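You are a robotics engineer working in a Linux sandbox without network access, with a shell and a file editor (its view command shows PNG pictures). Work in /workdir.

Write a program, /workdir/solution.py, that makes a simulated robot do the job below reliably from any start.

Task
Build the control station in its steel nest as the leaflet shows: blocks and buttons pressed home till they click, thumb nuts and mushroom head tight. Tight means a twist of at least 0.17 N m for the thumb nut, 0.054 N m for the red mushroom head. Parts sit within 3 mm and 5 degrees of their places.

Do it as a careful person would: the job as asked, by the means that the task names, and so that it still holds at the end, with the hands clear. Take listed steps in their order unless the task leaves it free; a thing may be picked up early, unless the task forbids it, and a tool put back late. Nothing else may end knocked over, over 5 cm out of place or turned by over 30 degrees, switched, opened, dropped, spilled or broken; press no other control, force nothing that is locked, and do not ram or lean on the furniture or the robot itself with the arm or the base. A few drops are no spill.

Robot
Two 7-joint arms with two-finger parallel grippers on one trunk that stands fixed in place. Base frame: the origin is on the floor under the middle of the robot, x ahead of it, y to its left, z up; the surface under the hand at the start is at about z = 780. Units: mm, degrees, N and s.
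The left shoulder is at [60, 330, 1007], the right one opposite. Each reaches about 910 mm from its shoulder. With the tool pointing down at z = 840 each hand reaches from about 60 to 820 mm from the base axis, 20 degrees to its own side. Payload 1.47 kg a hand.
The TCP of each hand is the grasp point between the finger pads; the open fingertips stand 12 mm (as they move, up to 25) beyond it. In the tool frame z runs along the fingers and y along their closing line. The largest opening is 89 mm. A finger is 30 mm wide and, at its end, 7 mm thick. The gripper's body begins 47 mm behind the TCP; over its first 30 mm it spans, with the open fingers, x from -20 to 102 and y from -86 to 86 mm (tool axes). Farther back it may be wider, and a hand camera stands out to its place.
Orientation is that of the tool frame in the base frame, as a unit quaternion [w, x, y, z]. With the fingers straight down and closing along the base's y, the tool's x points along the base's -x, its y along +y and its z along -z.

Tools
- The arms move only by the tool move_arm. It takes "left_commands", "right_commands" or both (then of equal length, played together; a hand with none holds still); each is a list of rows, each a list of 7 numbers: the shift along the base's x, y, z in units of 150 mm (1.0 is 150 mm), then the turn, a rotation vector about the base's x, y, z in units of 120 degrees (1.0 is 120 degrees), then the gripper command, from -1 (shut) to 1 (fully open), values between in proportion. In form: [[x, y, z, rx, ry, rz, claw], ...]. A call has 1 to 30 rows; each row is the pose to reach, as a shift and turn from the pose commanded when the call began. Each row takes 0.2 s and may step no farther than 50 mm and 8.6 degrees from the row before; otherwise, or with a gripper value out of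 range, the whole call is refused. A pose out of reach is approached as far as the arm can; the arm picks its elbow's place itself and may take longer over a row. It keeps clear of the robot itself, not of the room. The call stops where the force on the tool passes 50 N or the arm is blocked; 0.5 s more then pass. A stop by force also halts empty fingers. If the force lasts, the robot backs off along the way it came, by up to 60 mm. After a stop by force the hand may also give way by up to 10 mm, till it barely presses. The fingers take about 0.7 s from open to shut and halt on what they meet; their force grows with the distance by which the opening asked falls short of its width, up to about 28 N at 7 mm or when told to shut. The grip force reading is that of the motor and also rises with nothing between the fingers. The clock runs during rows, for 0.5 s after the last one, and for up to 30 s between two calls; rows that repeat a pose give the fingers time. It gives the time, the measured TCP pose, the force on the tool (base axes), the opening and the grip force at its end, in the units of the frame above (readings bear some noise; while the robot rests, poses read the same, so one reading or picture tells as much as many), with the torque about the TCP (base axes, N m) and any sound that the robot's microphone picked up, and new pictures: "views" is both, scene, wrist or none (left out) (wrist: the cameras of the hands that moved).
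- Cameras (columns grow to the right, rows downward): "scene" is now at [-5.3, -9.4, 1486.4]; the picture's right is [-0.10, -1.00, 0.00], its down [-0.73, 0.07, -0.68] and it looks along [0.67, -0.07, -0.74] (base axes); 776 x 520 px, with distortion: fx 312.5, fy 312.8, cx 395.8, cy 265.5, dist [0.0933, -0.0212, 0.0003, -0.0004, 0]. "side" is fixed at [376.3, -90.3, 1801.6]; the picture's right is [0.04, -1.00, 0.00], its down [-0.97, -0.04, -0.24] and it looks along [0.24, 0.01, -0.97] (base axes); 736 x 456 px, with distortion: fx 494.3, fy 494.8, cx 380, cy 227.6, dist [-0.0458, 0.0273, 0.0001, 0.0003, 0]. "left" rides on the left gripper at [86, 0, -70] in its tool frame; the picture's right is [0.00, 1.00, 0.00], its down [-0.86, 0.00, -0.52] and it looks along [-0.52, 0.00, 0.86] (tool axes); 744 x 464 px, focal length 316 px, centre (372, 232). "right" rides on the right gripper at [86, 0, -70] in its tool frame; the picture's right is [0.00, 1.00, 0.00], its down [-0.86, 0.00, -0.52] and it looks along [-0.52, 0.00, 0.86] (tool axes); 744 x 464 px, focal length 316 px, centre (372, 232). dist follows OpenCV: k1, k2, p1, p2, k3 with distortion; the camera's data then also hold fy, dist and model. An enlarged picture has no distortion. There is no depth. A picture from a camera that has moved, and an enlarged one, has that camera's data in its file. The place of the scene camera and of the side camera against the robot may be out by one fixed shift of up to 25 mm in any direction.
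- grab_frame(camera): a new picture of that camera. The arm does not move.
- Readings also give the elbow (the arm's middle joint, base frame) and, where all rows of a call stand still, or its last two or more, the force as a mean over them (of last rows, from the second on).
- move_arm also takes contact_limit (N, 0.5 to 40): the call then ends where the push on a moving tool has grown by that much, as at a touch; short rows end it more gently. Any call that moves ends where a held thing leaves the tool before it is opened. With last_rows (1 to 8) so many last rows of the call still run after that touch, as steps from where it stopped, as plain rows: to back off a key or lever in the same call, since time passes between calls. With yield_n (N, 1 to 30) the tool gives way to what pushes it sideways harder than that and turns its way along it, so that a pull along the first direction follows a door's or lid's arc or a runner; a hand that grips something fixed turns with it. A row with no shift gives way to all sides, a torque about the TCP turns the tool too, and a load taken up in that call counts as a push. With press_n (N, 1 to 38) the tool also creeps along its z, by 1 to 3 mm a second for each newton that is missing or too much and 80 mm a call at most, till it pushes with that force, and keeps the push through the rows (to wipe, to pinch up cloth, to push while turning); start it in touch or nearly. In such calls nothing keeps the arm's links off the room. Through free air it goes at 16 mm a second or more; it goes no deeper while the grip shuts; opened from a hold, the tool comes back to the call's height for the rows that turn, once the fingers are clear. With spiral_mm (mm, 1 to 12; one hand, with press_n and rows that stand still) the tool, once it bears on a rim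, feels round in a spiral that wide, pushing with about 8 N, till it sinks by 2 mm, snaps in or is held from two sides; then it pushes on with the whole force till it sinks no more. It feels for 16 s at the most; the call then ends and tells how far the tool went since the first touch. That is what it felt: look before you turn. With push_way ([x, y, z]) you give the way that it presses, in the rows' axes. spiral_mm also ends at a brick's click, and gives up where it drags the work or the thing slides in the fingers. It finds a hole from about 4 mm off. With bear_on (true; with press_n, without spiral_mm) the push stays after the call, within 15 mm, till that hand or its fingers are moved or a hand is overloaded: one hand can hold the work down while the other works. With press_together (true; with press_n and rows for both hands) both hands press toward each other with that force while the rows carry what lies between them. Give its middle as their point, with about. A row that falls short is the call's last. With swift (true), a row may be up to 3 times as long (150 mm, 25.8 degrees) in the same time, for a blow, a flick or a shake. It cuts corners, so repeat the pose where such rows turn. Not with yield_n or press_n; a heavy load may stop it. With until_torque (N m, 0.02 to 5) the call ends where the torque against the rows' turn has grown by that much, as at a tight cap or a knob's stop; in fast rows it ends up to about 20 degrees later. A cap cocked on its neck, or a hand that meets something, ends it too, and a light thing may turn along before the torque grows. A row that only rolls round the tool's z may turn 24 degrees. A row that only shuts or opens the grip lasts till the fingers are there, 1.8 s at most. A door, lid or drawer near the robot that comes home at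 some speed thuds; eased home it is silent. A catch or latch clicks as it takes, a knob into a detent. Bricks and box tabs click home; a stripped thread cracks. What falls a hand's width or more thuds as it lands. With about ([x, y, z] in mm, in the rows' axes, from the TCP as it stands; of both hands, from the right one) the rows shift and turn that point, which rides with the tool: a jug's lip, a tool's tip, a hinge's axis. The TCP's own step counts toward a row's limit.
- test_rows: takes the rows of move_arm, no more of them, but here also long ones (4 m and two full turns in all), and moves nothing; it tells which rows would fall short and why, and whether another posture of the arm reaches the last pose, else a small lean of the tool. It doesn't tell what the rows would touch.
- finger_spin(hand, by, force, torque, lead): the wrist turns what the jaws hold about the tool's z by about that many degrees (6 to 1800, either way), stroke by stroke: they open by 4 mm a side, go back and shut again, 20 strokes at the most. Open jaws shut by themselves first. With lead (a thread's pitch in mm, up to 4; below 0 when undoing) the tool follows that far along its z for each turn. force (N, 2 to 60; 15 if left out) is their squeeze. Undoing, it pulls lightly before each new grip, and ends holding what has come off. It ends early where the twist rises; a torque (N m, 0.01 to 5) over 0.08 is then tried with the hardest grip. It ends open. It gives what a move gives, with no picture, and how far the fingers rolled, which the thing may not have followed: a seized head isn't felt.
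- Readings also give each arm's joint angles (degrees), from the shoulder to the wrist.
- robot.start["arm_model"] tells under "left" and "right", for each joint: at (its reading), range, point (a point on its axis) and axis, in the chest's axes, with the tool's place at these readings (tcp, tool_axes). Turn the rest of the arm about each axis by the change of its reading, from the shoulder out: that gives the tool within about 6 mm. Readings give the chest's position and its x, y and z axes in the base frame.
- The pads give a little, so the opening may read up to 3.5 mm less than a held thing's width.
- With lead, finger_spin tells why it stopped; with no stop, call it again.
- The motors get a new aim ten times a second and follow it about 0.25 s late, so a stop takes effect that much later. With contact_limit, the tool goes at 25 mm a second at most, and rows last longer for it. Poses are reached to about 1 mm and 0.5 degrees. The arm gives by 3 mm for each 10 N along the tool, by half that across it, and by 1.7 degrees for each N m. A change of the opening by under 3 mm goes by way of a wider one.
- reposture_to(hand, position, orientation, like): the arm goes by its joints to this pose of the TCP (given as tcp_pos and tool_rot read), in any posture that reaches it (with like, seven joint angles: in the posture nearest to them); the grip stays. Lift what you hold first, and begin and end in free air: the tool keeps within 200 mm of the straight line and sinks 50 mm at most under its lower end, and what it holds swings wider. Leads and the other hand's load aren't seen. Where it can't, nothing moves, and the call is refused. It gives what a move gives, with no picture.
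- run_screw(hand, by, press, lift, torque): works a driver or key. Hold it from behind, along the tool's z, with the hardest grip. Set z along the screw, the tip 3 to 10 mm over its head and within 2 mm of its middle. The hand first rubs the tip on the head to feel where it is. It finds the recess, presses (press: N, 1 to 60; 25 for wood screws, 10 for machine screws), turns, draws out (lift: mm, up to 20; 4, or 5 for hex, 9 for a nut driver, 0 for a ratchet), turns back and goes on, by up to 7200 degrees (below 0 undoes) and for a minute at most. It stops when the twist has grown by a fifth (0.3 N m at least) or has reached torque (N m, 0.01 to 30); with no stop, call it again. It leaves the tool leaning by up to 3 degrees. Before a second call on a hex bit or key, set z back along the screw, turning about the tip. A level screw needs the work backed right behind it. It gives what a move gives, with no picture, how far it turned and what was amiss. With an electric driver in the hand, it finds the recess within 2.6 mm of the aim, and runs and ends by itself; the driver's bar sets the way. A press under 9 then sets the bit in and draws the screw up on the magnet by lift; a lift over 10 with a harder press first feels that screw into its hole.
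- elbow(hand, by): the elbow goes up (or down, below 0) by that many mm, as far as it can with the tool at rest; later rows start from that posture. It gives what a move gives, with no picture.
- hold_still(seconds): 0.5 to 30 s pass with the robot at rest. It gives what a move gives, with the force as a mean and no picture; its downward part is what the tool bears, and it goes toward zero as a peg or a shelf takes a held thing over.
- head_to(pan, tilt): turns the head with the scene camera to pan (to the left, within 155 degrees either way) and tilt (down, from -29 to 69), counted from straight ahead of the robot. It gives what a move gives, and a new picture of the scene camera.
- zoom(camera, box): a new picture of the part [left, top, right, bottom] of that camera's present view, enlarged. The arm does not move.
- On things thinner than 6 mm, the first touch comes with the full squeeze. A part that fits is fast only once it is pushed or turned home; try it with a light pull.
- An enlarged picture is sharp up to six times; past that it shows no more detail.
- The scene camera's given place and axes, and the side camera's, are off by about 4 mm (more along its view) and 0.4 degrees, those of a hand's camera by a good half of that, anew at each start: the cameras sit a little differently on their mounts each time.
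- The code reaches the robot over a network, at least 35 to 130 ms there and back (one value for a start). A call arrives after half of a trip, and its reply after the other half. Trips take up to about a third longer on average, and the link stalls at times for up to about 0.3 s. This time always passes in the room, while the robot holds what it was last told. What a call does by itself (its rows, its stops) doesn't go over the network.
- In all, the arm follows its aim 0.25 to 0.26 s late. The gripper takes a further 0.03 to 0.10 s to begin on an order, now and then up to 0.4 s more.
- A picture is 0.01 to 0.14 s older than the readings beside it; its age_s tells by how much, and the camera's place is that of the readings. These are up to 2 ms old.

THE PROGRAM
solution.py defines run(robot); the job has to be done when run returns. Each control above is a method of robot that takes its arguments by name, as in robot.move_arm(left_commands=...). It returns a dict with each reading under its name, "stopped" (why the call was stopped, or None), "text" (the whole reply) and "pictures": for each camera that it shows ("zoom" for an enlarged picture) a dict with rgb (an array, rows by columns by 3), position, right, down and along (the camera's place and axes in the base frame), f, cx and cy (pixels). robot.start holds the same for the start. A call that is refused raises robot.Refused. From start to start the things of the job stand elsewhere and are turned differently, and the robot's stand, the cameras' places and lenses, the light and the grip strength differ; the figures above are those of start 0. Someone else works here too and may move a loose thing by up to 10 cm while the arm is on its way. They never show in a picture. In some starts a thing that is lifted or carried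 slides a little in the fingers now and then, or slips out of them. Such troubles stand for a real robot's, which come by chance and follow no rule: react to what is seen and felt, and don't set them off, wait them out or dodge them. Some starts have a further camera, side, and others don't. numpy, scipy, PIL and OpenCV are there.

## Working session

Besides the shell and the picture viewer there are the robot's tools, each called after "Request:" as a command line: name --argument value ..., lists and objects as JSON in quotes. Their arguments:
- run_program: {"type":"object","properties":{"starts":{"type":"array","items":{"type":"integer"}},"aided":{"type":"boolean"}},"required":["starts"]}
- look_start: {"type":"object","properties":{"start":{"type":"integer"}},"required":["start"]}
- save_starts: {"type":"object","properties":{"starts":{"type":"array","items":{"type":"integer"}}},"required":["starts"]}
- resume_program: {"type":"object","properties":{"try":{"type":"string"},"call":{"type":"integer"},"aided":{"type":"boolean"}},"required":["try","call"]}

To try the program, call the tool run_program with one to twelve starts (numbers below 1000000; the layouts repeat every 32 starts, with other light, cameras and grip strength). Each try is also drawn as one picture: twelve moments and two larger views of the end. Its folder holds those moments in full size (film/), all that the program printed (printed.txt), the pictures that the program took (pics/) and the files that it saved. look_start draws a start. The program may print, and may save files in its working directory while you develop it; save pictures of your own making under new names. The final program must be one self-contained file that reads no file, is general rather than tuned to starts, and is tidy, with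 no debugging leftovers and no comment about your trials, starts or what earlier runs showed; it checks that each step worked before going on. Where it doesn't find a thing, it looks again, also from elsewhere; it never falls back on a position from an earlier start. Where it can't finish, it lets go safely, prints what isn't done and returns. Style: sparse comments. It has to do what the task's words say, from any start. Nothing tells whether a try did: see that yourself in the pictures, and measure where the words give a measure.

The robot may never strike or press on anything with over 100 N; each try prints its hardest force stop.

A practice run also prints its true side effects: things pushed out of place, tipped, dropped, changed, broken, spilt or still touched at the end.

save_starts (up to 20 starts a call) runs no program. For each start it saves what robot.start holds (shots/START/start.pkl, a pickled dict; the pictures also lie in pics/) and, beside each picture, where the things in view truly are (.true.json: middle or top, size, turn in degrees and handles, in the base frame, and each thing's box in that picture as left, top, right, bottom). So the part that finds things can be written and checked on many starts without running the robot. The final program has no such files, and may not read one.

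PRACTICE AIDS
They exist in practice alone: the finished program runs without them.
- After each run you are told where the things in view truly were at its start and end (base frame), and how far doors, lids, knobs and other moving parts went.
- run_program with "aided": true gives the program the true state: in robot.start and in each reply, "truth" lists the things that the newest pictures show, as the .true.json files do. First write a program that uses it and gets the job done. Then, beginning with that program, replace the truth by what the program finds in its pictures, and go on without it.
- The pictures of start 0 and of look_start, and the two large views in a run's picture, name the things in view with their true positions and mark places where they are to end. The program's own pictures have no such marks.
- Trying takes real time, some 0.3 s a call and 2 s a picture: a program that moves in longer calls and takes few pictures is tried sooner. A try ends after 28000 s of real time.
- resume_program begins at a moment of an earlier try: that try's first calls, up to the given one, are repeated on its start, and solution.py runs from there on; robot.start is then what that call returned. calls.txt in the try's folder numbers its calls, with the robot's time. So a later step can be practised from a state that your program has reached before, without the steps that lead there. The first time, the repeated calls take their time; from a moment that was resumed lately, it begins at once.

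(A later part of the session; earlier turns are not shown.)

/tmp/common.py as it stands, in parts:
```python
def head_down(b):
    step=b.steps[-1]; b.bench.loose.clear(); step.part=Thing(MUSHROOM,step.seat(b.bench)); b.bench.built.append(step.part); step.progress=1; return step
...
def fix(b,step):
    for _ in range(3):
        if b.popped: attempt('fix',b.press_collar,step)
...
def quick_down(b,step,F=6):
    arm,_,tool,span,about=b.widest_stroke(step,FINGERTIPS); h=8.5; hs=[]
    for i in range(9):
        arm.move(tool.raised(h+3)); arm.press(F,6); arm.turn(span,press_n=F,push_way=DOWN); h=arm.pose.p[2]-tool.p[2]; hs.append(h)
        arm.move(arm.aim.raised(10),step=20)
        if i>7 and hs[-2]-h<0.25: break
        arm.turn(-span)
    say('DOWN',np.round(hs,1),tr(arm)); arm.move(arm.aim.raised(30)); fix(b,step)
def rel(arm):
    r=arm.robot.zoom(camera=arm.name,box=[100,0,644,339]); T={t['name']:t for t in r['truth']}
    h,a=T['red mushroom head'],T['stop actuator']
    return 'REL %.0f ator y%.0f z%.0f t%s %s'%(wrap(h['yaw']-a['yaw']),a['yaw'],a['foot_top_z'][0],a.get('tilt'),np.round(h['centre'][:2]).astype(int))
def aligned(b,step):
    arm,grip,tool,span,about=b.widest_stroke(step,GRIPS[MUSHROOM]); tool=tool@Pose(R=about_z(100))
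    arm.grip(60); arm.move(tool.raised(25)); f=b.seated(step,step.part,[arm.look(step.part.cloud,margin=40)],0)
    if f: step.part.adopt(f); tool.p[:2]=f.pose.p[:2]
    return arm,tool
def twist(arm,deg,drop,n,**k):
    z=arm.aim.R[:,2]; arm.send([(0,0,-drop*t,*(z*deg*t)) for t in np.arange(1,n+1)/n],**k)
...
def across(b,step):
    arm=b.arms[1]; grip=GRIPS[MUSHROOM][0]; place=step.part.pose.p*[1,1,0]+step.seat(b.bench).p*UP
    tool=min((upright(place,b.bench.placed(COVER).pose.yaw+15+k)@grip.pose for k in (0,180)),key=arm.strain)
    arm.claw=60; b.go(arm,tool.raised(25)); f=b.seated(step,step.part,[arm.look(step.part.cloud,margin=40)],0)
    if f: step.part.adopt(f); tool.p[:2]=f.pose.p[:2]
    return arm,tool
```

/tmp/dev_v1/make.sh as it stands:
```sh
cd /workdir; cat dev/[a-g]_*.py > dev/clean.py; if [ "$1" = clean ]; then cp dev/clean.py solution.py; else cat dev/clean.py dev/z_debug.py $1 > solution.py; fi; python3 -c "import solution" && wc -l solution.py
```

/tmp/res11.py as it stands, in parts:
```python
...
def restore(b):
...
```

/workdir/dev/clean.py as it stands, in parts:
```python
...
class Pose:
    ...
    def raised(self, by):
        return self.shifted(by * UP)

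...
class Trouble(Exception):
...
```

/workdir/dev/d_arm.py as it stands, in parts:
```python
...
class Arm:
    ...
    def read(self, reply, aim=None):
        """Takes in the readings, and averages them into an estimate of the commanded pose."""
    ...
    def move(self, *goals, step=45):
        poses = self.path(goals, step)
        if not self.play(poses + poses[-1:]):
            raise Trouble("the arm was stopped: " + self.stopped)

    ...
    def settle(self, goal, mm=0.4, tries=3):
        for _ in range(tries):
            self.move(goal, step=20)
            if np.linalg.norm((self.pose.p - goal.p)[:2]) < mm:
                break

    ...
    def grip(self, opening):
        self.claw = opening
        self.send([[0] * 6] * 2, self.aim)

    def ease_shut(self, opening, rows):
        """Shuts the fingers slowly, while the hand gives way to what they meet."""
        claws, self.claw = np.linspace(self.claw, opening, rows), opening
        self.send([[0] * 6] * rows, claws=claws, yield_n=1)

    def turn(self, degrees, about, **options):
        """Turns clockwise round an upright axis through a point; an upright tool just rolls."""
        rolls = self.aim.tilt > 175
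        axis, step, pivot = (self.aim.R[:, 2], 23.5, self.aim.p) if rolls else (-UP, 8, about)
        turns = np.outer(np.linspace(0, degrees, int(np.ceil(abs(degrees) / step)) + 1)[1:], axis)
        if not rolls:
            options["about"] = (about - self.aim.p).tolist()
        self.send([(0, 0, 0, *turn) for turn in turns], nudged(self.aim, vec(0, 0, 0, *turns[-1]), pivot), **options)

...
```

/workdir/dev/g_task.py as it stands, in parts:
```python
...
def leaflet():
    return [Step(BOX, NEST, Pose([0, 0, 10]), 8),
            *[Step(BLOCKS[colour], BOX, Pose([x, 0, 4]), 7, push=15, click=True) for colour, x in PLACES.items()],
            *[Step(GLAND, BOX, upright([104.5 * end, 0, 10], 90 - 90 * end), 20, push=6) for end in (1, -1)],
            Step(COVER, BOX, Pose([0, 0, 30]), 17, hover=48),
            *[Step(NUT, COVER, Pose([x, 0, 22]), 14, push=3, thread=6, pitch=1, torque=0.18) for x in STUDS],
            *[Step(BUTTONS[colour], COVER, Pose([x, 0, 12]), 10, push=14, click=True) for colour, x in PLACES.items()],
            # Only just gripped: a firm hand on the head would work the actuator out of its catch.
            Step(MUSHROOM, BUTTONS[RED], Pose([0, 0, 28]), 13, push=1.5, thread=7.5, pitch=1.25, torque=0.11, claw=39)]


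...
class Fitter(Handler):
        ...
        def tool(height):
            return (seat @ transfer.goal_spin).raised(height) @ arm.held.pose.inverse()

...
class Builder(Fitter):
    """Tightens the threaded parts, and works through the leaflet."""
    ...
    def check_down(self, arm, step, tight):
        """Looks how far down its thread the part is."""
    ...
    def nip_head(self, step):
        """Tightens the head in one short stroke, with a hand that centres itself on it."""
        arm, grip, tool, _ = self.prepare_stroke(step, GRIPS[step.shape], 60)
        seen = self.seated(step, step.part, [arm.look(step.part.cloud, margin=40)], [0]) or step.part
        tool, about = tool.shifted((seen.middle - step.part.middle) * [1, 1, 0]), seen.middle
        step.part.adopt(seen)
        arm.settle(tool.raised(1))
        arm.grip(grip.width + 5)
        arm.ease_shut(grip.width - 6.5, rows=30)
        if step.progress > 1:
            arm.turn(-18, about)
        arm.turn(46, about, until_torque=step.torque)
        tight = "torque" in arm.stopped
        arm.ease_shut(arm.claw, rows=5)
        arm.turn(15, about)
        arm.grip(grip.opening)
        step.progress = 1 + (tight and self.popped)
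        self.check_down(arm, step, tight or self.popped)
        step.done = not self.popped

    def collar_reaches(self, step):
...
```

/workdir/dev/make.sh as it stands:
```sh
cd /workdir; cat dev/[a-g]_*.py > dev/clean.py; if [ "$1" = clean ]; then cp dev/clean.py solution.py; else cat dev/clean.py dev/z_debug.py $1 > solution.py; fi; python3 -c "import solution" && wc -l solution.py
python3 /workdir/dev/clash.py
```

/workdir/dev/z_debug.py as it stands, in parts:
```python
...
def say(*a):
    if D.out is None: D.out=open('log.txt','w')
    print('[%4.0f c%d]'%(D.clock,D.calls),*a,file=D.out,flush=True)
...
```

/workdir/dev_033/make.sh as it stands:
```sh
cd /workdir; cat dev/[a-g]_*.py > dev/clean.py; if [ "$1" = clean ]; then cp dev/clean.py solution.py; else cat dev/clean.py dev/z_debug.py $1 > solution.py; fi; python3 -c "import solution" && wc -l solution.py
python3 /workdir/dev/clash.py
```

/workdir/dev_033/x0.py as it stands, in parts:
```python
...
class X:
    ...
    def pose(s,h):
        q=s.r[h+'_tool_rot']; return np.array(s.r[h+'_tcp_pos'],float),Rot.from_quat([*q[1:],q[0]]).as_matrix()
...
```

```bash
cd /workdir; grep "SPIN\|SPUN\|NIP\|REL\|RECLICK\|heard\|roll\|TROUBLE\|Error\|verify" runs/056_start11/log.txt | cut -c1-150
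```

```text
[   0 c0] SPIN
[ 887 c5]   roll 290 did 271.4 [451.8 163.9 913.6] T [0.01 0.01 0.02] F [-1.  -0.6  0.7] w 0.0 1.5 
[ 898 c10]   roll 290 did 271.7 [452.4 164.2 913.1] T [-0.01  0.01  0.02] F [ 0.1 -0.1  1.1] w 0.0 1.5 
[ 908 c15]   roll 290 did 271.7 [451.4 163.7 912.3] T [-0.02 -0.05  0.04] F [0.1 0.2 2.3] w 0.0 1.5 
[ 920 c21]    > move_arm ['heard: pop']
[ 920 c21]   roll 290 did 272.3 [451.4 165.  911.7] T [-0.02 -0.02  0.  ] F [ 0.  -0.6  0.5] w 0.0 1.5 
[ 925 c24] SPUN 0.9 True
[ 927 c25] RECLICK
[ 956 c40]    > move_arm ['heard: snap']
[ 964 c44] RECLICKED
[ 964 c44] SPIN
[ 982 c50]   roll 290 did 274.7 [451.1 164.1 911.3] T [-0.04  0.03  0.  ] F [0.2 0.2 0.5] w 0.0 1.5 
[ 994 c56]   roll 290 did 274.1 [451.9 164.1 910.8] T [-0.05 -0.01  0.02] F [ 0.7 -1.3  3.6] w 0.0 1.5 
[1004 c61]   roll 290 did 273.5 [451.  164.2 910.5] T [ 0.03  0.03 -0.02] F [-0.4  0.4  2.1] w 0.0 1.5 
[1016 c67]   roll 290 did 273.3 [451.5 165.2 909.6] T [0.01 0.04 0.  ] F [-0.9 -1.   2.1] w 0.0 1.5 
[1028 c73]   roll 290 did 272.6 [452.  164.2 909. ] T [-0.03  0.03  0.02] F [-0.2 -0.7  2.4] w 0.0 1.5 
[1038 c78]   roll 290 did 272.6 [451.8 165.  908.1] T [ 0.11 -0.01 -0.03] F [-0.2  0.5  2.3] w 0.0 1.5 
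[1049 c83]   roll 290 did 272.5 [451.  165.2 907.7] T [ 0.03 -0.01  0.03] F [-0.7 -0.4  2.7] w 0.0 1.5 
[1060 c88]   roll 290 did 272.6 [451.8 164.4 907.2] T [-0.05 -0.01  0.01] F [ 0.2 -0.2  1.7] w 0.0 1.5 
[1072 c94]   roll 290 did 272.5 [451.8 164.  906.8] T [-0.02 -0.03 -0.02] F [1.6 0.9 1. ] w 0.0 1.5 
[1084 c100]   roll 290 did 272.3 [451.8 164.  906.8] T [ 0.01 -0.02  0.03] F [ 0.6 -0.6  1.5] w 0.0 1.5 
[1095 c106]   roll 290 did 272.3 [452.1 165.4 906.8] T [-0.01  0.   -0.02] F [0.1 0.2 2.3] w 0.0 1.5 
[1098 c108] SPUN 1 False
[1099 c109] NIP 1
[1114 c112]   verify #1 mushroom head sc 0.89 [452.1 165.  859.8] err xy [ 0.1 -0.9] foot -0.2 yaw 0.0 tilt 0.2/0
[1114 c112]    REL 87 ator y73 z832 head z860
[1126 c118]   roll 46 did 18.3 [451.8 165.5 892. ] T [ 0.03  0.03 -0.02] F [-0.3  1.1  0.9] w 39.5  STOP
[1128 c120]   roll 15 did 13.7 [451.9 165.4 892. ] T [0.   0.01 0.04] F [1.  0.5 1.1] w 39.5  
[1132 c123]   verify #2 mushroom head sc 0.88 [451.5 165.1 859.9] err xy [-0.5  0.1] foot -0.2 yaw 0.0 tilt 0.2/0
[1132 c123]    REL 76 ator y69 z832 head z860
[1132 c123] NIPPED 1 False
[1132 c123] NIP 2
[1142 c125]   verify #3 mushroom head sc 0.87 [451.8 164.7 859.9] err xy [-0.2 -0.2] foot -0.2 yaw 0.0 tilt 0.2/0
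[1142 c125]    REL 76 ator y69 z832 head z860
[1155 c132]    > move_arm ['heard: pop', 'stopped in row 2 (right hand): the torque grew by the amount asked; the commanded pose is now the measured o
[1155 c132]   roll 46 did 23.0 [451.8 165.3 891.9] T [-0.06 -0.02 -0.02] F [-0.5  0.7 -0.5] w 39.8  STOP
[1158 c134]   roll 15 did 14.2 [451.8 164.8 892. ] T [-0.01 -0.01  0.04] F [0.  0.9 0.1] w 39.8  
[1160 c137]   verify #4 mushroom head sc 0.89 [451.7 164.7 859.8] err xy [-0.3 -0.2] foot -0.2 yaw 0.0 tilt 0.2/0
[1160 c137]    REL 72 ator y58 z832 head z860
[1160 c137] NIPPED 2 True
[1160 c137] RECLICK
[1186 c151]    > move_arm ['heard: snap']
[1194 c155] RECLICKED
[1194 c155] NIP 2
[1208 c158]   verify #5 mushroom head sc 0.86 [452.1 164.7 859.9] err xy [ 0.1 -0.2] foot -0.2 yaw 0.0 tilt 0.2/0
[1208 c158]    REL 72 ator y63 z832 head z860
[1221 c164]   roll 46 did 20.0 [451.5 165.4 893.1] T [-0.02  0.01 -0.01] F [-1.2 -0.2  0.4] w 39.9  STOP
[1223 c166]   roll 15 did 14.0 [451.9 165.7 893. ] T [-0.06  0.01  0.01] F [-0.7 -0.6 -0.5] w 39.9  
[1226 c169]   verify #6 mushroom head sc 0.88 [451.6 165.6 859.8] err xy [-0.4 -0.3] foot -0.2 yaw 0.0 tilt 0.2/0
[1226 c169]    REL 72 ator y61 z832 head z860
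[1226 c169] NIPPED 1 False
[1226 c169] NIP 2
[1236 c171]   verify #7 mushroom head sc 0.88 [451.7 165.6 859.8] err xy [-0.3 -0.4] foot -0.2 yaw 0.0 tilt 0.2/0
[1236 c171]    REL 72 ator y61 z832 head z860
[1249 c178]   roll 46 did 19.8 [451.6 165.8 892.6] T [-0.03  0.02  0.01] F [-0.8 -0.3  0.2] w 39.8  STOP
[1252 c180]   roll 15 did 14.0 [451.  166.1 892.6] T [-0.02 -0.07  0.02] F [ 1.8 -1.5 -0.3] w 39.8  
[1256 c183]   verify #8 mushroom head sc 0.73 [451.1 165.1 859.7] err xy [ 0.1 -0.9] foot -0.3 yaw 0.0 tilt 0.1/0
[1256 c183]    REL 73 ator y59 z832 head z860
[1256 c183] NIPPED 1 False
[1256 c183] NIP 2
[1265 c185]   verify #9 mushroom head sc 0.87 [451.3 165.4 859.8] err xy [ 0.3 -0.6] foot -0.2 yaw 0.0 tilt 0.2/0
[1265 c185]    REL 73 ator y59 z832 head z860
[1277 c190]    > move_arm ['heard: pop', 'stopped in row 2 (right hand): the torque grew by the amount asked; the commanded pose is now the measured o
[1277 c190]   roll 46 did 20.6 [451.1 165.2 891. ] T [0.   0.01 0.02] F [ 0.  -0.3 -0.6] w 39.6  STOP
[1279 c192]   roll 15 did 14.2 [451.2 166.  891.1] T [ 0.    0.01 -0.02] F [ 0.2 -0.5  0.8] w 39.6  
[1282 c195]   verify #10 mushroom head sc 0.88 [451.4 165.8 859.7] err xy [ 0.4 -1.2] foot -0.3 yaw 0.0 tilt 0.2/0
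[1282 c195]    REL 73 ator y54 z832 head z860
[1282 c195] NIPPED 2 True
[1282 c195] RECLICK
[1307 c209]    > move_arm ['heard: snap']
[1314 c213] RECLICKED
[1314 c213] NIP 2
[1329 c216]   verify #11 mushroom head sc 0.88 [452.3 165.4 859.8] err xy [ 0.3 -0.6] foot -0.2 yaw 0.0 tilt 0.2/0
[1329 c216]    REL 72 ator y59 z832 head z860
[1344 c223]   roll 46 did 19.1 [451.9 166.1 892.9] T [ 0.04  0.06 -0.01] F [-0.3  1.4  1.1] w 39.4  STOP
[1346 c225]   roll 15 did 13.5 [452.2 165.9 892.8] T [0.   0.04 0.06] F [-0.5 -0.1 -0.3] w 39.4  
[1349 c228]   verify #12 mushroom head sc 0.87 [452.1 165.3 859.8] err xy [ 0.2 -0.7] foot -0.2 yaw 0.0 tilt 0.2/0
[1349 c228]    REL 73 ator y57 z832 head z860
[1349 c228] NIPPED 1 False
[1349 c228] NIP 2
[1360 c230]   verify #13 mushroom head sc 0.87 [452.1 164.8 859.8] err xy [ 0.1 -1.2] foot -0.2 yaw 0.0 tilt 0.2/0
[1360 c230]    REL 73 ator y57 z832 head z860
[1372 c236]   roll 46 did 19.8 [452.4 165.1 892.2] T [ 0.   -0.01 -0.05] F [-1.3  0.5 -0.6] w 39.7  STOP
[1374 c238]   roll 15 did 14.0 [452.2 165.2 892.2] T [-0.04 -0.04  0.01] F [-0.2 -0.6  0.7] w 39.7  
[1377 c241]   verify #14 mushroom head sc 0.89 [452.1 165.2 859.8] err xy [ 0.1 -0.8] foot -0.2 yaw 0.0 tilt 0.2/0
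[1377 c241]    REL 74 ator y55 z832 head z860
[1377 c241] NIPPED 1 False
[1377 c241] NIP 2
[1390 c243]   verify #15 mushroom head sc 0.88 [452.2 165.  859.8] err xy [ 0.2 -1. ] foot -0.2 yaw 0.0 tilt 0.2/0
[1390 c243]    REL 74 ator y55 z832 head z860
[1404 c250]    > move_arm ['heard: pop', 'stopped in row 2 (right hand): the torque grew by the amount asked; the commanded pose is now the measured o
[1404 c250]   roll 46 did 21.0 [452.  166.1 892. ] T [-0.01  0.02  0.01] F [-0.3  0.2  0.4] w 39.7  STOP
[1406 c252]   roll 15 did 13.9 [452.  166.2 893.2] T [-0.01 -0.03  0.03] F [1.  0.5 0. ] w 39.7  
[1409 c255]   verify #16 mushroom head sc 0.78 [451.4 165.1 859.9] err xy [-0.6 -0.8] foot -2.1 yaw 0.0 tilt 0.2/0
[1409 c255]    REL 73 ator y53 z833 head z862
[1409 c255] NIPPED 2 True
[1409 c255] RECLICK
[1432 c268]    > move_arm ['heard: snap']
[1439 c272] RECLICKED
[1439 c272] NIP 2
[1454 c275]   verify #17 mushroom head sc 0.86 [451.4 166.  859.8] err xy [ 0.4 -1. ] foot -0.2 yaw 0.0 tilt 0.2/0
[1454 c275]    REL 72 ator y55 z832 head z860
[1468 c282]    > move_arm ['heard: pop']
[1468 c282]   roll 46 did 42.6 [451.1 165.7 892.4] T [ 0.02  0.03 -0.02] F [-0.7 -0.1 -0.8] w 39.4  
[1470 c284]   roll 15 did 13.7 [451.5 165.9 892.3] T [0.04 0.07 0.02] F [-0.4  1.1  1.1] w 39.4  
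[1473 c287]   verify #18 mushroom head sc 0.88 [452.3 166.2 859.8] err xy [ 0.3 -0.7] foot -0.2 yaw 0.0 tilt 0.2/0
[1473 c287]    REL 86 ator y-2 z832 head z860
[1473 c287] NIPPED 1 True
[1473 c287] RECLICK
[1496 c298]    > move_arm ['heard: snap']
[1504 c302] RECLICKED
[1504 c302] NIP 1
[1520 c305]   verify #19 mushroom head sc 0.87 [452.4 165.4 859.8] err xy [ 0.4 -0.6] foot -0.2 yaw 0.0 tilt 0.2/0
[1520 c305]    REL 86 ator y-4 z832 head z860
[1533 c311]    > move_arm ['heard: pop', 'stopped in row 2 (right hand): the torque grew by the amount asked; the commanded pose is now the measured o
[1533 c311]   roll 46 did 16.4 [452.6 166.8 893.6] T [ 0.04  0.03 -0.02] F [-0.9  0.   1.9] w 39.9  STOP
[1535 c313]   roll 15 did 14.1 [451.9 166.1 893.8] T [0.03 0.   0.  ] F [0.4 0.7 0.5] w 39.9  
[1538 c316]   verify #20 mushroom head sc 0.85 [452.2 166.1 863.1] err xy [0.2 0.1] foot 1.1 yaw 0.0 tilt 0.1/0
[1538 c316]    REL 72 ator y-18 z833 head z862
[1538 c316] TROUBLE it is not tight
[1538 c316] RECLICK
[1564 c329]    > move_arm ['heard: snap']
[1574 c333] RECLICKED
[1574 c333] NIP 2
[1586 c335]   verify #21 mushroom head sc 0.86 [451.9 165.6 859.9] err xy [-0.1 -0.4] foot -0.1 yaw 0.0 tilt 0.1/0
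[1586 c335]    REL 72 ator y-21 z832 head z860
[1601 c342]   roll 46 did 21.6 [452.  166.5 893.2] T [0.04 0.04 0.  ] F [-1.5  0.5  1.7] w 39.5  STOP
[1603 c344]   roll 15 did 14.6 [452.1 166.5 893.2] T [-0.01  0.03  0.08] F [-1.7  0.4  2.2] w 39.5  
[1606 c347]   verify #22 mushroom head sc 0.84 [451.5 166.3 859.9] err xy [-0.5  0.3] foot -0.1 yaw 0.0 tilt 0.1/0
[1606 c347]    REL 72 ator y-22 z832 head z860
[1606 c347] NIPPED 1 False
```

```bash
cd /workdir; sed -i 's/arm,_,tool,span,about=b.widest_stroke(step,FINGERTIPS); h=8.5/arm,_,tool,span=b.prepare_stroke(step,FINGERTIPS); about=None; h=8.5/; s/arm.turn(span,press_n/arm.turn(span,None,press_n/; s/arm.turn(-span)/arm.turn(-span,None)/; s/margin=40)\],0)/margin=40)],[0])/' /tmp/common.py; cat > /tmp/x.py <<'E'
def _build(b):
    restore(b); step=head_down(b); quick_down(b,step)
    for i in range(16):
        fix(b,step); arm,tool=across(b,step)
        arm.grip(45); arm.settle(tool.raised(1),0.4,3); p0=arm.pose.p
        claw,n=((36.5,5),(36.5,9),(35,5),(35,9))[i%4]
        say('TRY',i,claw,n,(arm.pose.p-tool.p).round(1),rel(arm))
        arm.ease_shut(claw,20)
        y=arm.twist; twist(arm,40,0,n,until_torque=0.1); say('   TWIST',b.popped,'did %.0f'%(y-arm.twist),bool(arm.stopped),arm.torque,arm.force,rel(arm))
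        if not b.popped:
            arm.ease_shut(claw,4); twist(arm,18,0,1); say('   MORE',b.popped,arm.torque,arm.force,rel(arm))
        if not b.popped:
            arm.ease_shut(claw,4); twist(arm,-18,0,1); say('   BACK',b.popped,arm.torque,arm.force,rel(arm))
        arm.grip(48); arm.move(arm.aim.raised(30),step=20)
Builder.build=_build
E
sh dev/make.sh "/tmp/res11.py /tmp/common.py /tmp/x.py"
```

```text
2099 solution.py
twice: ['run']
undefined: set()
```

Request:
resume_program --try "033_start11" --call 550 --aided true

```text
start 11: the program ran to its end; ended at 1354 s after 344 calls; force stops 0; side effects: none; picture: runs/057_start11/film.png
truly, at the start (base frame, mm): steel nest middle [434.0, 127.0, 789.0], turned 66.0 degrees; station box middle [490.0, 415.0, 817.0], turned -90.0 degrees; cable gland middle [653.0, 407.0, 794.0], turned 2.0 degrees; cable gland middle [743.0, 40.0, 790.0], turned 38.0 degrees; station cover middle [580.0, 415.0, 795.0], turned -90.0 degrees; green contact block middle [509.0, -109.0, 801.0], turned 161.0 degrees; blue lamp block middle [640.0, -90.0, 801.0], turned -68.0 degrees; red contact block middle [659.0, 96.0, 797.0], turned -144.0 degrees; thumb nut middle [601.0, 221.0, 788.0], turned 60.0 degrees; thumb nut middle [648.0, 152.0, 788.0], turned 124.0 degrees; green run button middle [558.0, -240.0, 797.0], turned 0.0 degrees; blue pilot lens middle [662.0, 36.0, 794.0], turned 76.0 degrees; stop actuator middle [585.0, 59.0, 799.0], turned 76.0 degrees; red mushroom head middle [465.0, -185.0, 795.0], turned 117.0 degrees; button tray middle [558.0, -155.0, 787.0], turned -90.0 degrees; orange wooden block middle [478.0, -375.0, 802.0], turned -8.0 degrees
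truly, at the end (base frame, mm): steel nest middle [434.0, 127.0, 789.0], turned 66.0 degrees; station box middle [434.0, 127.0, 823.0], turned 66.0 degrees; cable gland middle [477.0, 223.0, 810.0], turned 66.0 degrees; cable gland middle [392.0, 32.0, 810.0], turned -114.0 degrees; station cover middle [435.0, 128.0, 831.0], turned 66.0 degrees; thumb nut middle [467.0, 200.0, 850.0], turned 28.0 degrees; thumb nut middle [402.0, 54.0, 850.0], turned 82.0 degrees; green run button middle [418.0, 90.0, 845.0], turned 37.0 degrees; blue pilot lens middle [435.0, 128.0, 847.0], turned 21.0 degrees; stop actuator middle [452.0, 166.0, 851.0], turned 50.0 degrees; red mushroom head middle [452.0, 166.0, 871.0], turned 138.0 degrees; yellow wooden block middle [475.0, -444.0, 802.0], turned 3.0 degrees; orange wooden block middle [478.0, -375.0, 802.0], turned -8.0 degrees; white wooden block middle [542.0, -373.0, 802.0], turned 4.0 degrees; green wooden block middle [555.0, -424.0, 802.0], turned -5.0 degrees; block tray middle [556.0, -410.0, 793.0], turned -1.0 degrees
Not done: mushroom head
```

```bash
cd /workdir; grep "DOWN\|TRY\|CLOSED\|TWIST\|MORE\|BACK\|OPEN\|TROUBLE\|Error" runs/057_start11/log.txt | cut -c1-140
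```

```text
[ 973 c46] DOWN [ 6.3  5.3  4.2  3.3  2.6  1.1  0.2 -0.1 -0.1] head [453 167] z860 y-113 t0| ator [453 167] z832 y165 t0|
[1018 c71] TRY 0 36.5 5 [0.  0.7 1. ] REL 83 ator y164 z832 t0 [453 166]
[1024 c74]    TWIST False did 12 True [-0.04  0.02 -0.08] [-0.3  0.4  0.3] REL 75 ator y162 z832 t0 [453 166]
[1026 c77]    MORE False [0.   0.06 0.05] [-2.2 -0.6  1.1] REL 72 ator y159 z832 t0 [452 166]
[1029 c80]    BACK False [-0.04 -0.04  0.04] [ 0.  -0.7 -0.1] REL 88 ator y161 z832 t0 [452 166]
[1036 c87] TRY 1 36.5 9 [ 0.  -0.4  1.3] REL 88 ator y161 z832 t0 [452 166]
[1045 c90]    TWIST False did 23 True [-0.02  0.01 -0.01] [-1.1  0.4  0.1] REL 77 ator y152 z832 t0 [453 166]
[1047 c93]    MORE False [-0.04  0.03  0.06] [-1.6 -0.5 -0.3] REL 73 ator y148 z832 t0 [452 166]
[1050 c96]    BACK False [-0.05 -0.01 -0.01] [-0.1 -2.   0. ] REL 88 ator y150 z832 t0 [452 166]
[1059 c105] TRY 2 35 5 [-0.5  0.2  2.1] REL 87 ator y151 z832 t0 [452 166]
[1066 c108]    TWIST False did 18 True [ 0.   -0.03 -0.05] [-0.3  0.5 -0.1] REL 73 ator y147 z832 t0 [452 167]
[1068 c111]    MORE False [-0.01 -0.03  0.07] [ 1.3  0.2 -0.9] REL 72 ator y143 z832 t0 [452 166]
[1070 c114]    BACK False [0.04 0.01 0.03] [-0.3  0.2  1.4] REL 89 ator y144 z832 t0 [452 166]
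[1078 c122] TRY 3 35 9 [-0.1  0.3  0. ] REL 89 ator y144 z832 t0 [452 166]
[1086 c125]    TWIST False did 15 True [ 0.01  0.01 -0.04] [ 0.5 -0.2 -0.1] REL 78 ator y139 z832 t0 [452 166]
[1088 c128]    MORE False [-0.02  0.    0.08] [-0.6  0.5 -0.4] REL 72 ator y136 z832 t0 [452 166]
[1091 c131]    BACK False [-0.01 -0.05 -0.04] [-0.8  0.2 -0.4] REL 89 ator y137 z832 t0 [452 166]
[1100 c140] TRY 4 36.5 5 [ 0.3 -0.4  1.1] REL 89 ator y137 z832 t0 [452 166]
[1107 c143]    TWIST False did 16 True [-0.04 -0.06  0.  ] [ 0.2 -0.8  0.3] REL 73 ator y136 z832 t0 [452 166]
[1109 c146]    MORE False [0.09 0.07 0.06] [-2.   1.  -0.3] REL 73 ator y132 z832 t0 [452 166]
[1111 c149]    BACK False [-0.1  -0.08  0.  ] [ 0.  -1.1  0.4] REL 88 ator y134 z832 t0 [452 166]
[1120 c158] TRY 5 36.5 9 [-0.6  0.1  1. ] REL 88 ator y134 z832 t0 [452 166]
[1130 c161]    TWIST False did 26 True [ 0.03 -0.04 -0.08] [ 0.   0.  -0.3] REL 74 ator y122 z832 t0 [452 166]
[1132 c164]    MORE False [0.01 0.   0.04] [1.1 0.9 0.1] REL 72 ator y119 z832 t0 [452 166]
[1134 c167]    BACK False [ 0.03  0.01 -0.03] [ 0.8 -0.2  0.6] REL 88 ator y121 z832 t0 [452 166]
[1144 c176] TRY 6 35 5 [-0.3  0.4  1.5] REL 88 ator y121 z832 t0 [452 166]
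[1150 c179]    TWIST False did 16 True [ 0.01  0.01 -0.07] [-0.2 -0.9  0.6] REL 73 ator y119 z832 t0 [451 166]
[1152 c182]    MORE False [ 0.05 -0.03  0.04] [ 0.7 -1.2 -0.7] REL 72 ator y115 z832 t0 [452 166]
[1155 c185]    BACK False [ 0.03  0.   -0.05] [0.6 2.6 0.3] REL 88 ator y117 z832 t0 [451 166]
[1164 c194] TRY 7 35 9 [-0.4  0.4  0. ] REL 88 ator y117 z832 t0 [451 166]
[1177 c197]    TWIST False did 15 True [ 0.    0.02 -0.09] [ 0.3 -0.3 -1.3] REL 78 ator y110 z832 t0 [451 166]
[1179 c200]    MORE False [0.   0.04 0.05] [-0.2 -1.   0. ] REL 73 ator y106 z832 t0 [452 166]
[1182 c203]    BACK False [-0.01 -0.02 -0.06] [-0.6 -1.  -0.6] REL 87 ator y109 z832 t0 [452 166]
[1191 c212] TRY 8 36.5 5 [-0.4  0.1  0.4] REL 87 ator y109 z832 t0 [451 166]
[1199 c215]    TWIST False did 14 True [-0.01 -0.02 -0.05] [-0.8  0.6 -0.7] REL 74 ator y107 z832 t0 [451 166]
[1201 c218]    MORE False [0.02 0.02 0.09] [ 0.9  0.2 -0.6] REL 72 ator y103 z832 t0 [452 166]
[1203 c221]    BACK False [-0.03  0.04 -0.02] [ 0.2 -1.2 -0.9] REL 88 ator y105 z832 t0 [452 167]
[1212 c230] TRY 9 36.5 9 [ 0.5 -0.3  0.5] REL 88 ator y105 z832 t0 [452 167]
[1221 c233]    TWIST False did 15 True [-0.02  0.01 -0.08] [ 0.4  0.5 -0.1] REL 78 ator y99 z832 t0 [452 166]
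[1223 c236]    MORE False [ 0.01 -0.01  0.07] [ 0.4  1.  -0.4] REL 72 ator y96 z832 t0 [452 166]
[1226 c239]    BACK False [0.   0.05 0.02] [-1.8 -0.8  0.3] REL 88 ator y98 z832 t0 [452 167]
[1234 c247] TRY 10 35 5 [ 0.2 -0.   1. ] REL 88 ator y98 z832 t0 [452 167]
[1242 c250]    TWIST False did 18 True [ 0.01 -0.01 -0.03] [-1.   0.2  0.2] REL 73 ator y94 z832 t0 [452 166]
[1244 c253]    MORE False [0.01 0.01 0.07] [-1.5  0.   0. ] REL 72 ator y90 z832 t0 [452 166]
[1246 c256]    BACK False [ 0.   -0.01  0.01] [-0.7  0.3 -0.2] REL 88 ator y92 z832 t0 [452 166]
[1256 c265] TRY 11 35 9 [-0.9 -0.6  0.2] REL 88 ator y92 z832 t0 [452 166]
[1263 c268]    TWIST False did 15 True [ 0.03  0.   -0.04] [-0.9 -0.3 -0.3] REL 78 ator y87 z832 t0 [452 165]
[1266 c271]    MORE False [0.06 0.06 0.06] [-0.6  2.7 -0.3] REL 73 ator y83 z832 t0 [452 165]
[1268 c274]    BACK False [ 0.03  0.03 -0.03] [-1.1 -0.1 -0.8] REL 89 ator y85 z832 t0 [452 166]
[1275 c281] TRY 12 36.5 5 [0.1 0.  1.5] REL 88 ator y85 z832 t0 [452 166]
[1282 c284]    TWIST False did 19 True [-0.01  0.02 -0.05] [-0.2  0.4 -0.3] REL 74 ator y81 z832 t0 [452 166]
[1284 c287]    MORE False [0.02 0.   0.06] [0.4 0.1 0.3] REL 72 ator y79 z832 t0 [452 166]
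[1286 c290]    BACK False [ 0.04 -0.01 -0.08] [0.8 2.8 0. ] REL 89 ator y80 z832 t0 [452 165]
[1294 c298] TRY 13 36.5 9 [ 0.  -0.1  0.7] REL 88 ator y80 z832 t0 [452 166]
[1302 c301]    TWIST False did 26 True [ 0.01  0.   -0.04] [ 0.9  0.1 -0.2] REL 74 ator y69 z832 t0 [452 165]
[1305 c304]    MORE False [0.06 0.06 0.07] [-1.4 -0.8 -0.3] REL 72 ator y66 z832 t0 [452 166]
[1307 c307]    BACK False [ 0.03  0.02 -0.01] [-0.3  1.1  0. ] REL 88 ator y68 z832 t0 [452 166]
[1314 c314] TRY 14 35 5 [-0.3  0.1  0.3] REL 88 ator y68 z832 t0 [452 166]
[1321 c317]    TWIST False did 15 True [ 0.    0.01 -0.06] [0.  0.2 0. ] REL 74 ator y66 z832 t0 [452 166]
[1323 c320]    MORE False [ 0.   -0.01  0.04] [ 0.5 -0.4  1.1] REL 72 ator y63 z832 t0 [452 166]
[1326 c323]    BACK False [-0.05 -0.01 -0.01] [ 0.2 -1.  -0.4] REL 88 ator y65 z832 t0 [452 167]
[1335 c332] TRY 15 35 9 [ 1.3 -0.4  0.8] REL 89 ator y64 z832 t0 [452 167]
[1342 c335]    TWIST False did 26 True [-0.01  0.01 -0.05] [ 0.7  0.3 -0.4] REL 74 ator y52 z832 t0 [452 166]
[1344 c338]    MORE False [0.04 0.01 0.06] [ 0.  -0.2  0.5] REL 72 ator y48 z832 t0 [452 166]
[1347 c341]    BACK False [-0.02  0.02 -0.01] [-0.1  0.5 -0.3] REL 88 ator y50 z832 t0 [452 166]
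```

```bash
cd /workdir; python3 - <<'E'
def sub(a,b):
    global s
    assert s.count(a)==1,a
    s=s.replace(a,b)
p='dev/d_arm.py'; s=open(p).read()
sub("def turn(self, degrees, about, **options):","def turn(self, degrees, about, step=23.5, **options):")
sub("(self.aim.R[:, 2], 23.5, self.aim.p)","(self.aim.R[:, 2], step, self.aim.p)")
open(p,'w').write(s)
p='dev/g_task.py'; s=open(p).read()
sub('''        arm.ease_shut(grip.width - 6.5, rows=30)
        if step.progress > 1:
            arm.turn(-18, about)
        arm.turn(46, about, until_torque=step.torque)
        tight = "torque" in arm.stopped
        arm.ease_shut(arm.claw, rows=5)
        arm.turn(15, about)
        arm.grip(grip.opening)
        step.progress = 1 + (tight and self.popped)
        self.check_down(arm, step, tight or self.popped)
        step.done = not self.popped
''','''        arm.ease_shut(grip.width - 4.5, rows=20)
        if step.progress > 1:
            arm.turn(-18, about)
        arm.turn(40, about, step=8, until_torque=step.torque)
        tight = "torque" in arm.stopped
        # The stop backs the wrist off a little, so the twist is made up again.
        arm.ease_shut(arm.claw, rows=4)
        arm.turn(18, about)
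        arm.grip(grip.opening)
        step.progress = 1 + self.popped
        if self.popped:
            arm.move(arm.aim.raised(40), step=20)
            raise Trouble("the actuator has come out of its catch")
        self.check_down(arm, step, tight)
        step.done = not self.popped
''')
sub("torque=0.11, claw=39","torque=0.1, claw=39")
open(p,'w').write(s)
E
sh dev/make.sh
```

```text
2029 solution.py
twice: ['run']
undefined: set()
```

Request:
run_program --starts '[0,5,9,13]' --aided true

```text
start 0: the program ran to its end; ended at 2540 s after 1198 calls; force stops 0; side effects: none; picture: runs/058_start0/film.png
truly, at the start (base frame, mm): steel nest middle [690.0, -20.0, 789.0], turned -91.0 degrees; station box middle [578.0, 258.0, 817.0], turned -86.0 degrees; cable gland middle [734.0, 328.0, 794.0], turned -86.0 degrees; cable gland middle [543.0, -26.0, 790.0], turned 5.0 degrees; station cover middle [668.0, 264.0, 795.0], turned -86.0 degrees; green contact block middle [624.0, -319.0, 801.0], turned -85.0 degrees; blue lamp block middle [736.0, -412.0, 801.0], turned -179.0 degrees; red contact block middle [692.0, -241.0, 801.0], turned 78.0 degrees; thumb nut middle [680.0, -181.0, 792.0], turned 32.0 degrees; thumb nut middle [554.0, -70.0, 788.0], turned -83.0 degrees; green run button middle [563.0, -413.0, 797.0], turned 159.0 degrees; blue pilot lens middle [832.0, -234.0, 794.0], turned 57.0 degrees; stop actuator middle [749.0, -210.0, 803.0], turned -109.0 degrees; red mushroom head middle [731.0, -358.0, 795.0], turned 179.0 degrees; button tray middle [658.0, -305.0, 787.0], turned -90.0 degrees; orange wooden block middle [535.0, -520.0, 802.0], turned -14.0 degrees
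truly, at the end (base frame, mm): steel nest middle [690.0, -20.0, 789.0], turned -91.0 degrees; station box middle [691.0, -19.0, 823.0], turned -91.0 degrees; cable gland middle [693.0, 85.0, 810.0], turned 89.0 degrees; cable gland middle [689.0, -124.0, 810.0], turned -91.0 degrees; station cover middle [691.0, -19.0, 831.0], turned -91.0 degrees; green contact block middle [692.0, 23.0, 812.0], turned -91.0 degrees; blue lamp block middle [691.0, -19.0, 812.0], turned -92.0 degrees; red contact block middle [690.0, -61.0, 812.0], turned 89.0 degrees; thumb nut middle [689.0, -99.0, 850.0], turned -71.0 degrees; thumb nut middle [692.0, 61.0, 850.0], turned -71.0 degrees; green run button middle [692.0, 23.0, 845.0], turned -127.0 degrees; blue pilot lens middle [691.0, -19.0, 847.0], turned 116.0 degrees; stop actuator middle [691.0, -61.0, 851.0], turned 138.0 degrees; red mushroom head middle [691.0, -61.0, 871.0], turned 64.0 degrees; orange wooden block middle [535.0, -520.0, 802.0], turned -14.0 degrees; yellow wooden block middle [525.0, -589.0, 802.0], turned -3.0 degrees
Not done: mushroom head

start 5: the program ran to its end; ended at 1112 s after 660 calls; force stops 0; side effects: none; picture: runs/058_start5/film.png
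truly, at the start (base frame, mm): steel nest middle [650.0, -30.0, 789.0], turned -89.0 degrees; station box middle [524.0, 261.0, 817.0], turned -85.0 degrees; cable gland middle [685.0, 159.0, 794.0], turned -135.0 degrees; cable gland middle [786.0, 257.0, 790.0], turned -57.0 degrees; station cover middle [614.0, 268.0, 795.0], turned -85.0 degrees; green contact block middle [539.0, 7.0, 797.0], turned 141.0 degrees; blue lamp block middle [566.0, -416.0, 801.0], turned -115.0 degrees; red contact block middle [648.0, -220.0, 801.0], turned -11.0 degrees; thumb nut middle [514.0, -80.0, 788.0], turned 160.0 degrees; thumb nut middle [474.0, -316.0, 788.0], turned 88.0 degrees; green run button middle [516.0, -423.0, 797.0], turned 18.0 degrees; blue pilot lens middle [782.0, -93.0, 794.0], turned -177.0 degrees; stop actuator middle [771.0, -240.0, 799.0], turned 44.0 degrees; red mushroom head middle [707.0, -279.0, 796.0], turned 137.0 degrees; orange wooden block middle [492.0, -546.0, 802.0], turned -6.0 degrees; button tray middle [608.0, -305.0, 787.0], turned -90.0 degrees
truly, at the end (base frame, mm): steel nest middle [650.0, -30.0, 789.0], turned -89.0 degrees; station box middle [650.0, -29.0, 823.0], turned -89.0 degrees; cable gland middle [652.0, -134.0, 810.0], turned -89.0 degrees; cable gland middle [648.0, 75.0, 810.0], turned 91.0 degrees; station cover middle [650.0, -29.0, 831.0], turned -89.0 degrees; green contact block middle [649.0, 13.0, 812.0], turned 91.0 degrees; blue lamp block middle [650.0, -29.0, 812.0], turned -89.0 degrees; red contact block middle [651.0, -71.0, 812.0], turned -89.0 degrees; thumb nut middle [648.0, 51.0, 850.0], turned 171.0 degrees; thumb nut middle [651.0, -109.0, 850.0], turned 81.0 degrees; green run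 button middle [649.0, 13.0, 845.0], turned 94.0 degrees; blue pilot lens middle [650.0, -29.0, 847.0], turned -101.0 degrees; stop actuator middle [650.0, -71.0, 851.0], turned 99.0 degrees; red mushroom head middle [650.0, -71.0, 871.0], turned 148.0 degrees; orange wooden block middle [492.0, -546.0, 802.0], turned -6.0 degrees; yellow wooden block middle [492.0, -616.0, 802.0], turned 5.0 degrees
gland: it cannot be put in with this hold
thumb nut: it slipped out of the fingers
The control station is built.

start 9: the program ran to its end; ended at 3105 s after 2333 calls; force stops 0; side effects: none; picture: runs/058_start9/film.png
truly, at the start (base frame, mm): steel nest middle [471.0, 204.0, 789.0], turned 176.0 degrees; station box middle [540.0, 415.0, 817.0], turned -90.0 degrees; cable gland middle [700.0, 475.0, 794.0], turned -90.0 degrees; cable gland middle [704.0, 229.0, 790.0], turned 146.0 degrees; station cover middle [630.0, 415.0, 795.0], turned -90.0 degrees; green contact block middle [773.0, -95.0, 797.0], turned 160.0 degrees; blue lamp block middle [508.0, -237.0, 801.0], turned -113.0 degrees; red contact block middle [539.0, -96.0, 801.0], turned -69.0 degrees; thumb nut middle [675.0, 123.0, 788.0], turned 13.0 degrees; thumb nut middle [602.0, 34.0, 788.0], turned 18.0 degrees; green run button middle [584.0, -199.0, 797.0], turned 47.0 degrees; blue pilot lens middle [763.0, 65.0, 794.0], turned 145.0 degrees; stop actuator middle [698.0, 47.0, 799.0], turned 38.0 degrees; red mushroom head middle [677.0, -213.0, 795.0], turned 23.0 degrees; housing tray middle [608.0, 415.0, 787.0], turned -90.0 degrees; button tray middle [608.0, -155.0, 787.0], turned -90.0 degrees
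truly, at the end (base frame, mm): steel nest middle [471.0, 204.0, 789.0], turned 176.0 degrees; station box middle [471.0, 204.0, 823.0], turned 176.0 degrees; cable gland middle [575.0, 196.0, 810.0], turned -4.0 degrees; cable gland middle [366.0, 211.0, 810.0], turned 177.0 degrees; station cover middle [471.0, 203.0, 831.0], turned 175.0 degrees; green contact block middle [512.0, 201.0, 812.0], turned 176.0 degrees; blue lamp block middle [471.0, 204.0, 812.0], turned -5.0 degrees; red contact block middle [429.0, 207.0, 812.0], turned -5.0 degrees; thumb nut middle [391.0, 210.0, 850.0], turned -17.0 degrees; thumb nut middle [550.0, 198.0, 850.0], turned 5.0 degrees; green run button middle [513.0, 200.0, 845.0], turned 57.0 degrees; blue pilot lens middle [471.0, 203.0, 847.0], turned 139.0 degrees; stop actuator middle [429.0, 207.0, 851.0], turned -53.0 degrees; red mushroom head middle [429.0, 207.0, 871.0], turned -36.0 degrees; orange wooden block middle [511.0, -402.0, 802.0], turned -2.0 degrees; yellow wooden block middle [515.0, -472.0, 802.0], turned 9.0 degrees
thumb nut: it is not tight
thumb nut: it is not tight
thumb nut: it is not tight
thumb nut: it is not tight
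thumb nut: it is not tight
thumb nut: it is not tight
thumb nut: it is not tight
thumb nut: it is not tight
thumb nut: it is not tight
thumb nut: it is not tight
thumb nut: it is not tight
thumb nut: it is not tight
thumb nut: it is not tight
thumb nut: it is not tight
thumb nut: it is not tight
thumb nut: it is not tight
thumb nut: it is not tight
thumb nut: it is not tight
thumb nut: it is not tight
thumb nut: it is not tight
mushroom head: the actuator has come out of its catch
mushroom head: something is in the way of the hand
turning the hand: the robot refused: it found no way there; nothing moved
mushroom head: the actuator has come out of its catch
The control station is built.

start 13: the program ran to its end; ended at 1508 s after 928 calls; force stops 0; side effects: none; picture: runs/058_start13/film.png
truly, at the start (base frame, mm): steel nest middle [505.0, -10.0, 789.0], turned -16.0 degrees; station box middle [490.0, 265.0, 817.0], turned -90.0 degrees; cable gland middle [649.0, 305.0, 794.0], turned 99.0 degrees; cable gland middle [706.0, 176.0, 790.0], turned -153.0 degrees; station cover middle [580.0, 265.0, 795.0], turned -90.0 degrees; green contact block middle [439.0, -128.0, 797.0], turned -170.0 degrees; blue lamp block middle [467.0, -389.0, 801.0], turned -116.0 degrees; red contact block middle [473.0, -325.0, 801.0], turned 57.0 degrees; thumb nut middle [665.0, 68.0, 788.0], turned -168.0 degrees; thumb nut middle [667.0, -49.0, 788.0], turned -83.0 degrees; green run button middle [499.0, -271.0, 797.0], turned 91.0 degrees; blue pilot lens middle [710.0, -154.0, 794.0], turned -103.0 degrees; stop actuator middle [748.0, -20.0, 799.0], turned 110.0 degrees; red mushroom head middle [594.0, -366.0, 795.0], turned 90.0 degrees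; button tray middle [558.0, -305.0, 787.0], turned -90.0 degrees; orange wooden block middle [447.0, -537.0, 802.0], turned -3.0 degrees
truly, at the end (base frame, mm): steel nest middle [506.0, -10.0, 789.0], turned -16.0 degrees; station box middle [506.0, -10.0, 823.0], turned -16.0 degrees; cable gland middle [606.0, -39.0, 810.0], turned -16.0 degrees; cable gland middle [405.0, 20.0, 810.0], turned 163.0 degrees; station cover middle [506.0, -9.0, 831.0], turned -17.0 degrees; green contact block middle [465.0, 2.0, 812.0], turned 164.0 degrees; blue lamp block middle [506.0, -10.0, 812.0], turned -16.0 degrees; red contact block middle [546.0, -22.0, 812.0], turned 163.0 degrees; thumb nut middle [429.0, 13.0, 850.0], turned 146.0 degrees; thumb nut middle [582.0, -32.0, 850.0], turned -102.0 degrees; green run button middle [466.0, 3.0, 845.0], turned 90.0 degrees; blue pilot lens middle [506.0, -9.0, 847.0], turned -105.0 degrees; stop actuator middle [546.0, -21.0, 851.0], turned -83.0 degrees; red mushroom head middle [546.0, -21.0, 871.0], turned -58.0 degrees; orange wooden block middle [447.0, -537.0, 802.0], turned -3.0 degrees; white wooden block middle [511.0, -530.0, 802.0], turned 9.0 degrees
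blue lamp block: the fingers missed it
thumb nut: it is not tight
thumb nut: it is not tight
thumb nut: it is not tight
mushroom head: the actuator has come out of its catch
mushroom head: something is in the way of the hand
mushroom head: the actuator has come out of its catch
mushroom head: the actuator has come out of its catch
mushroom head: the actuator has come out of its catch
mushroom head: it is not tight
The control station is built.
```

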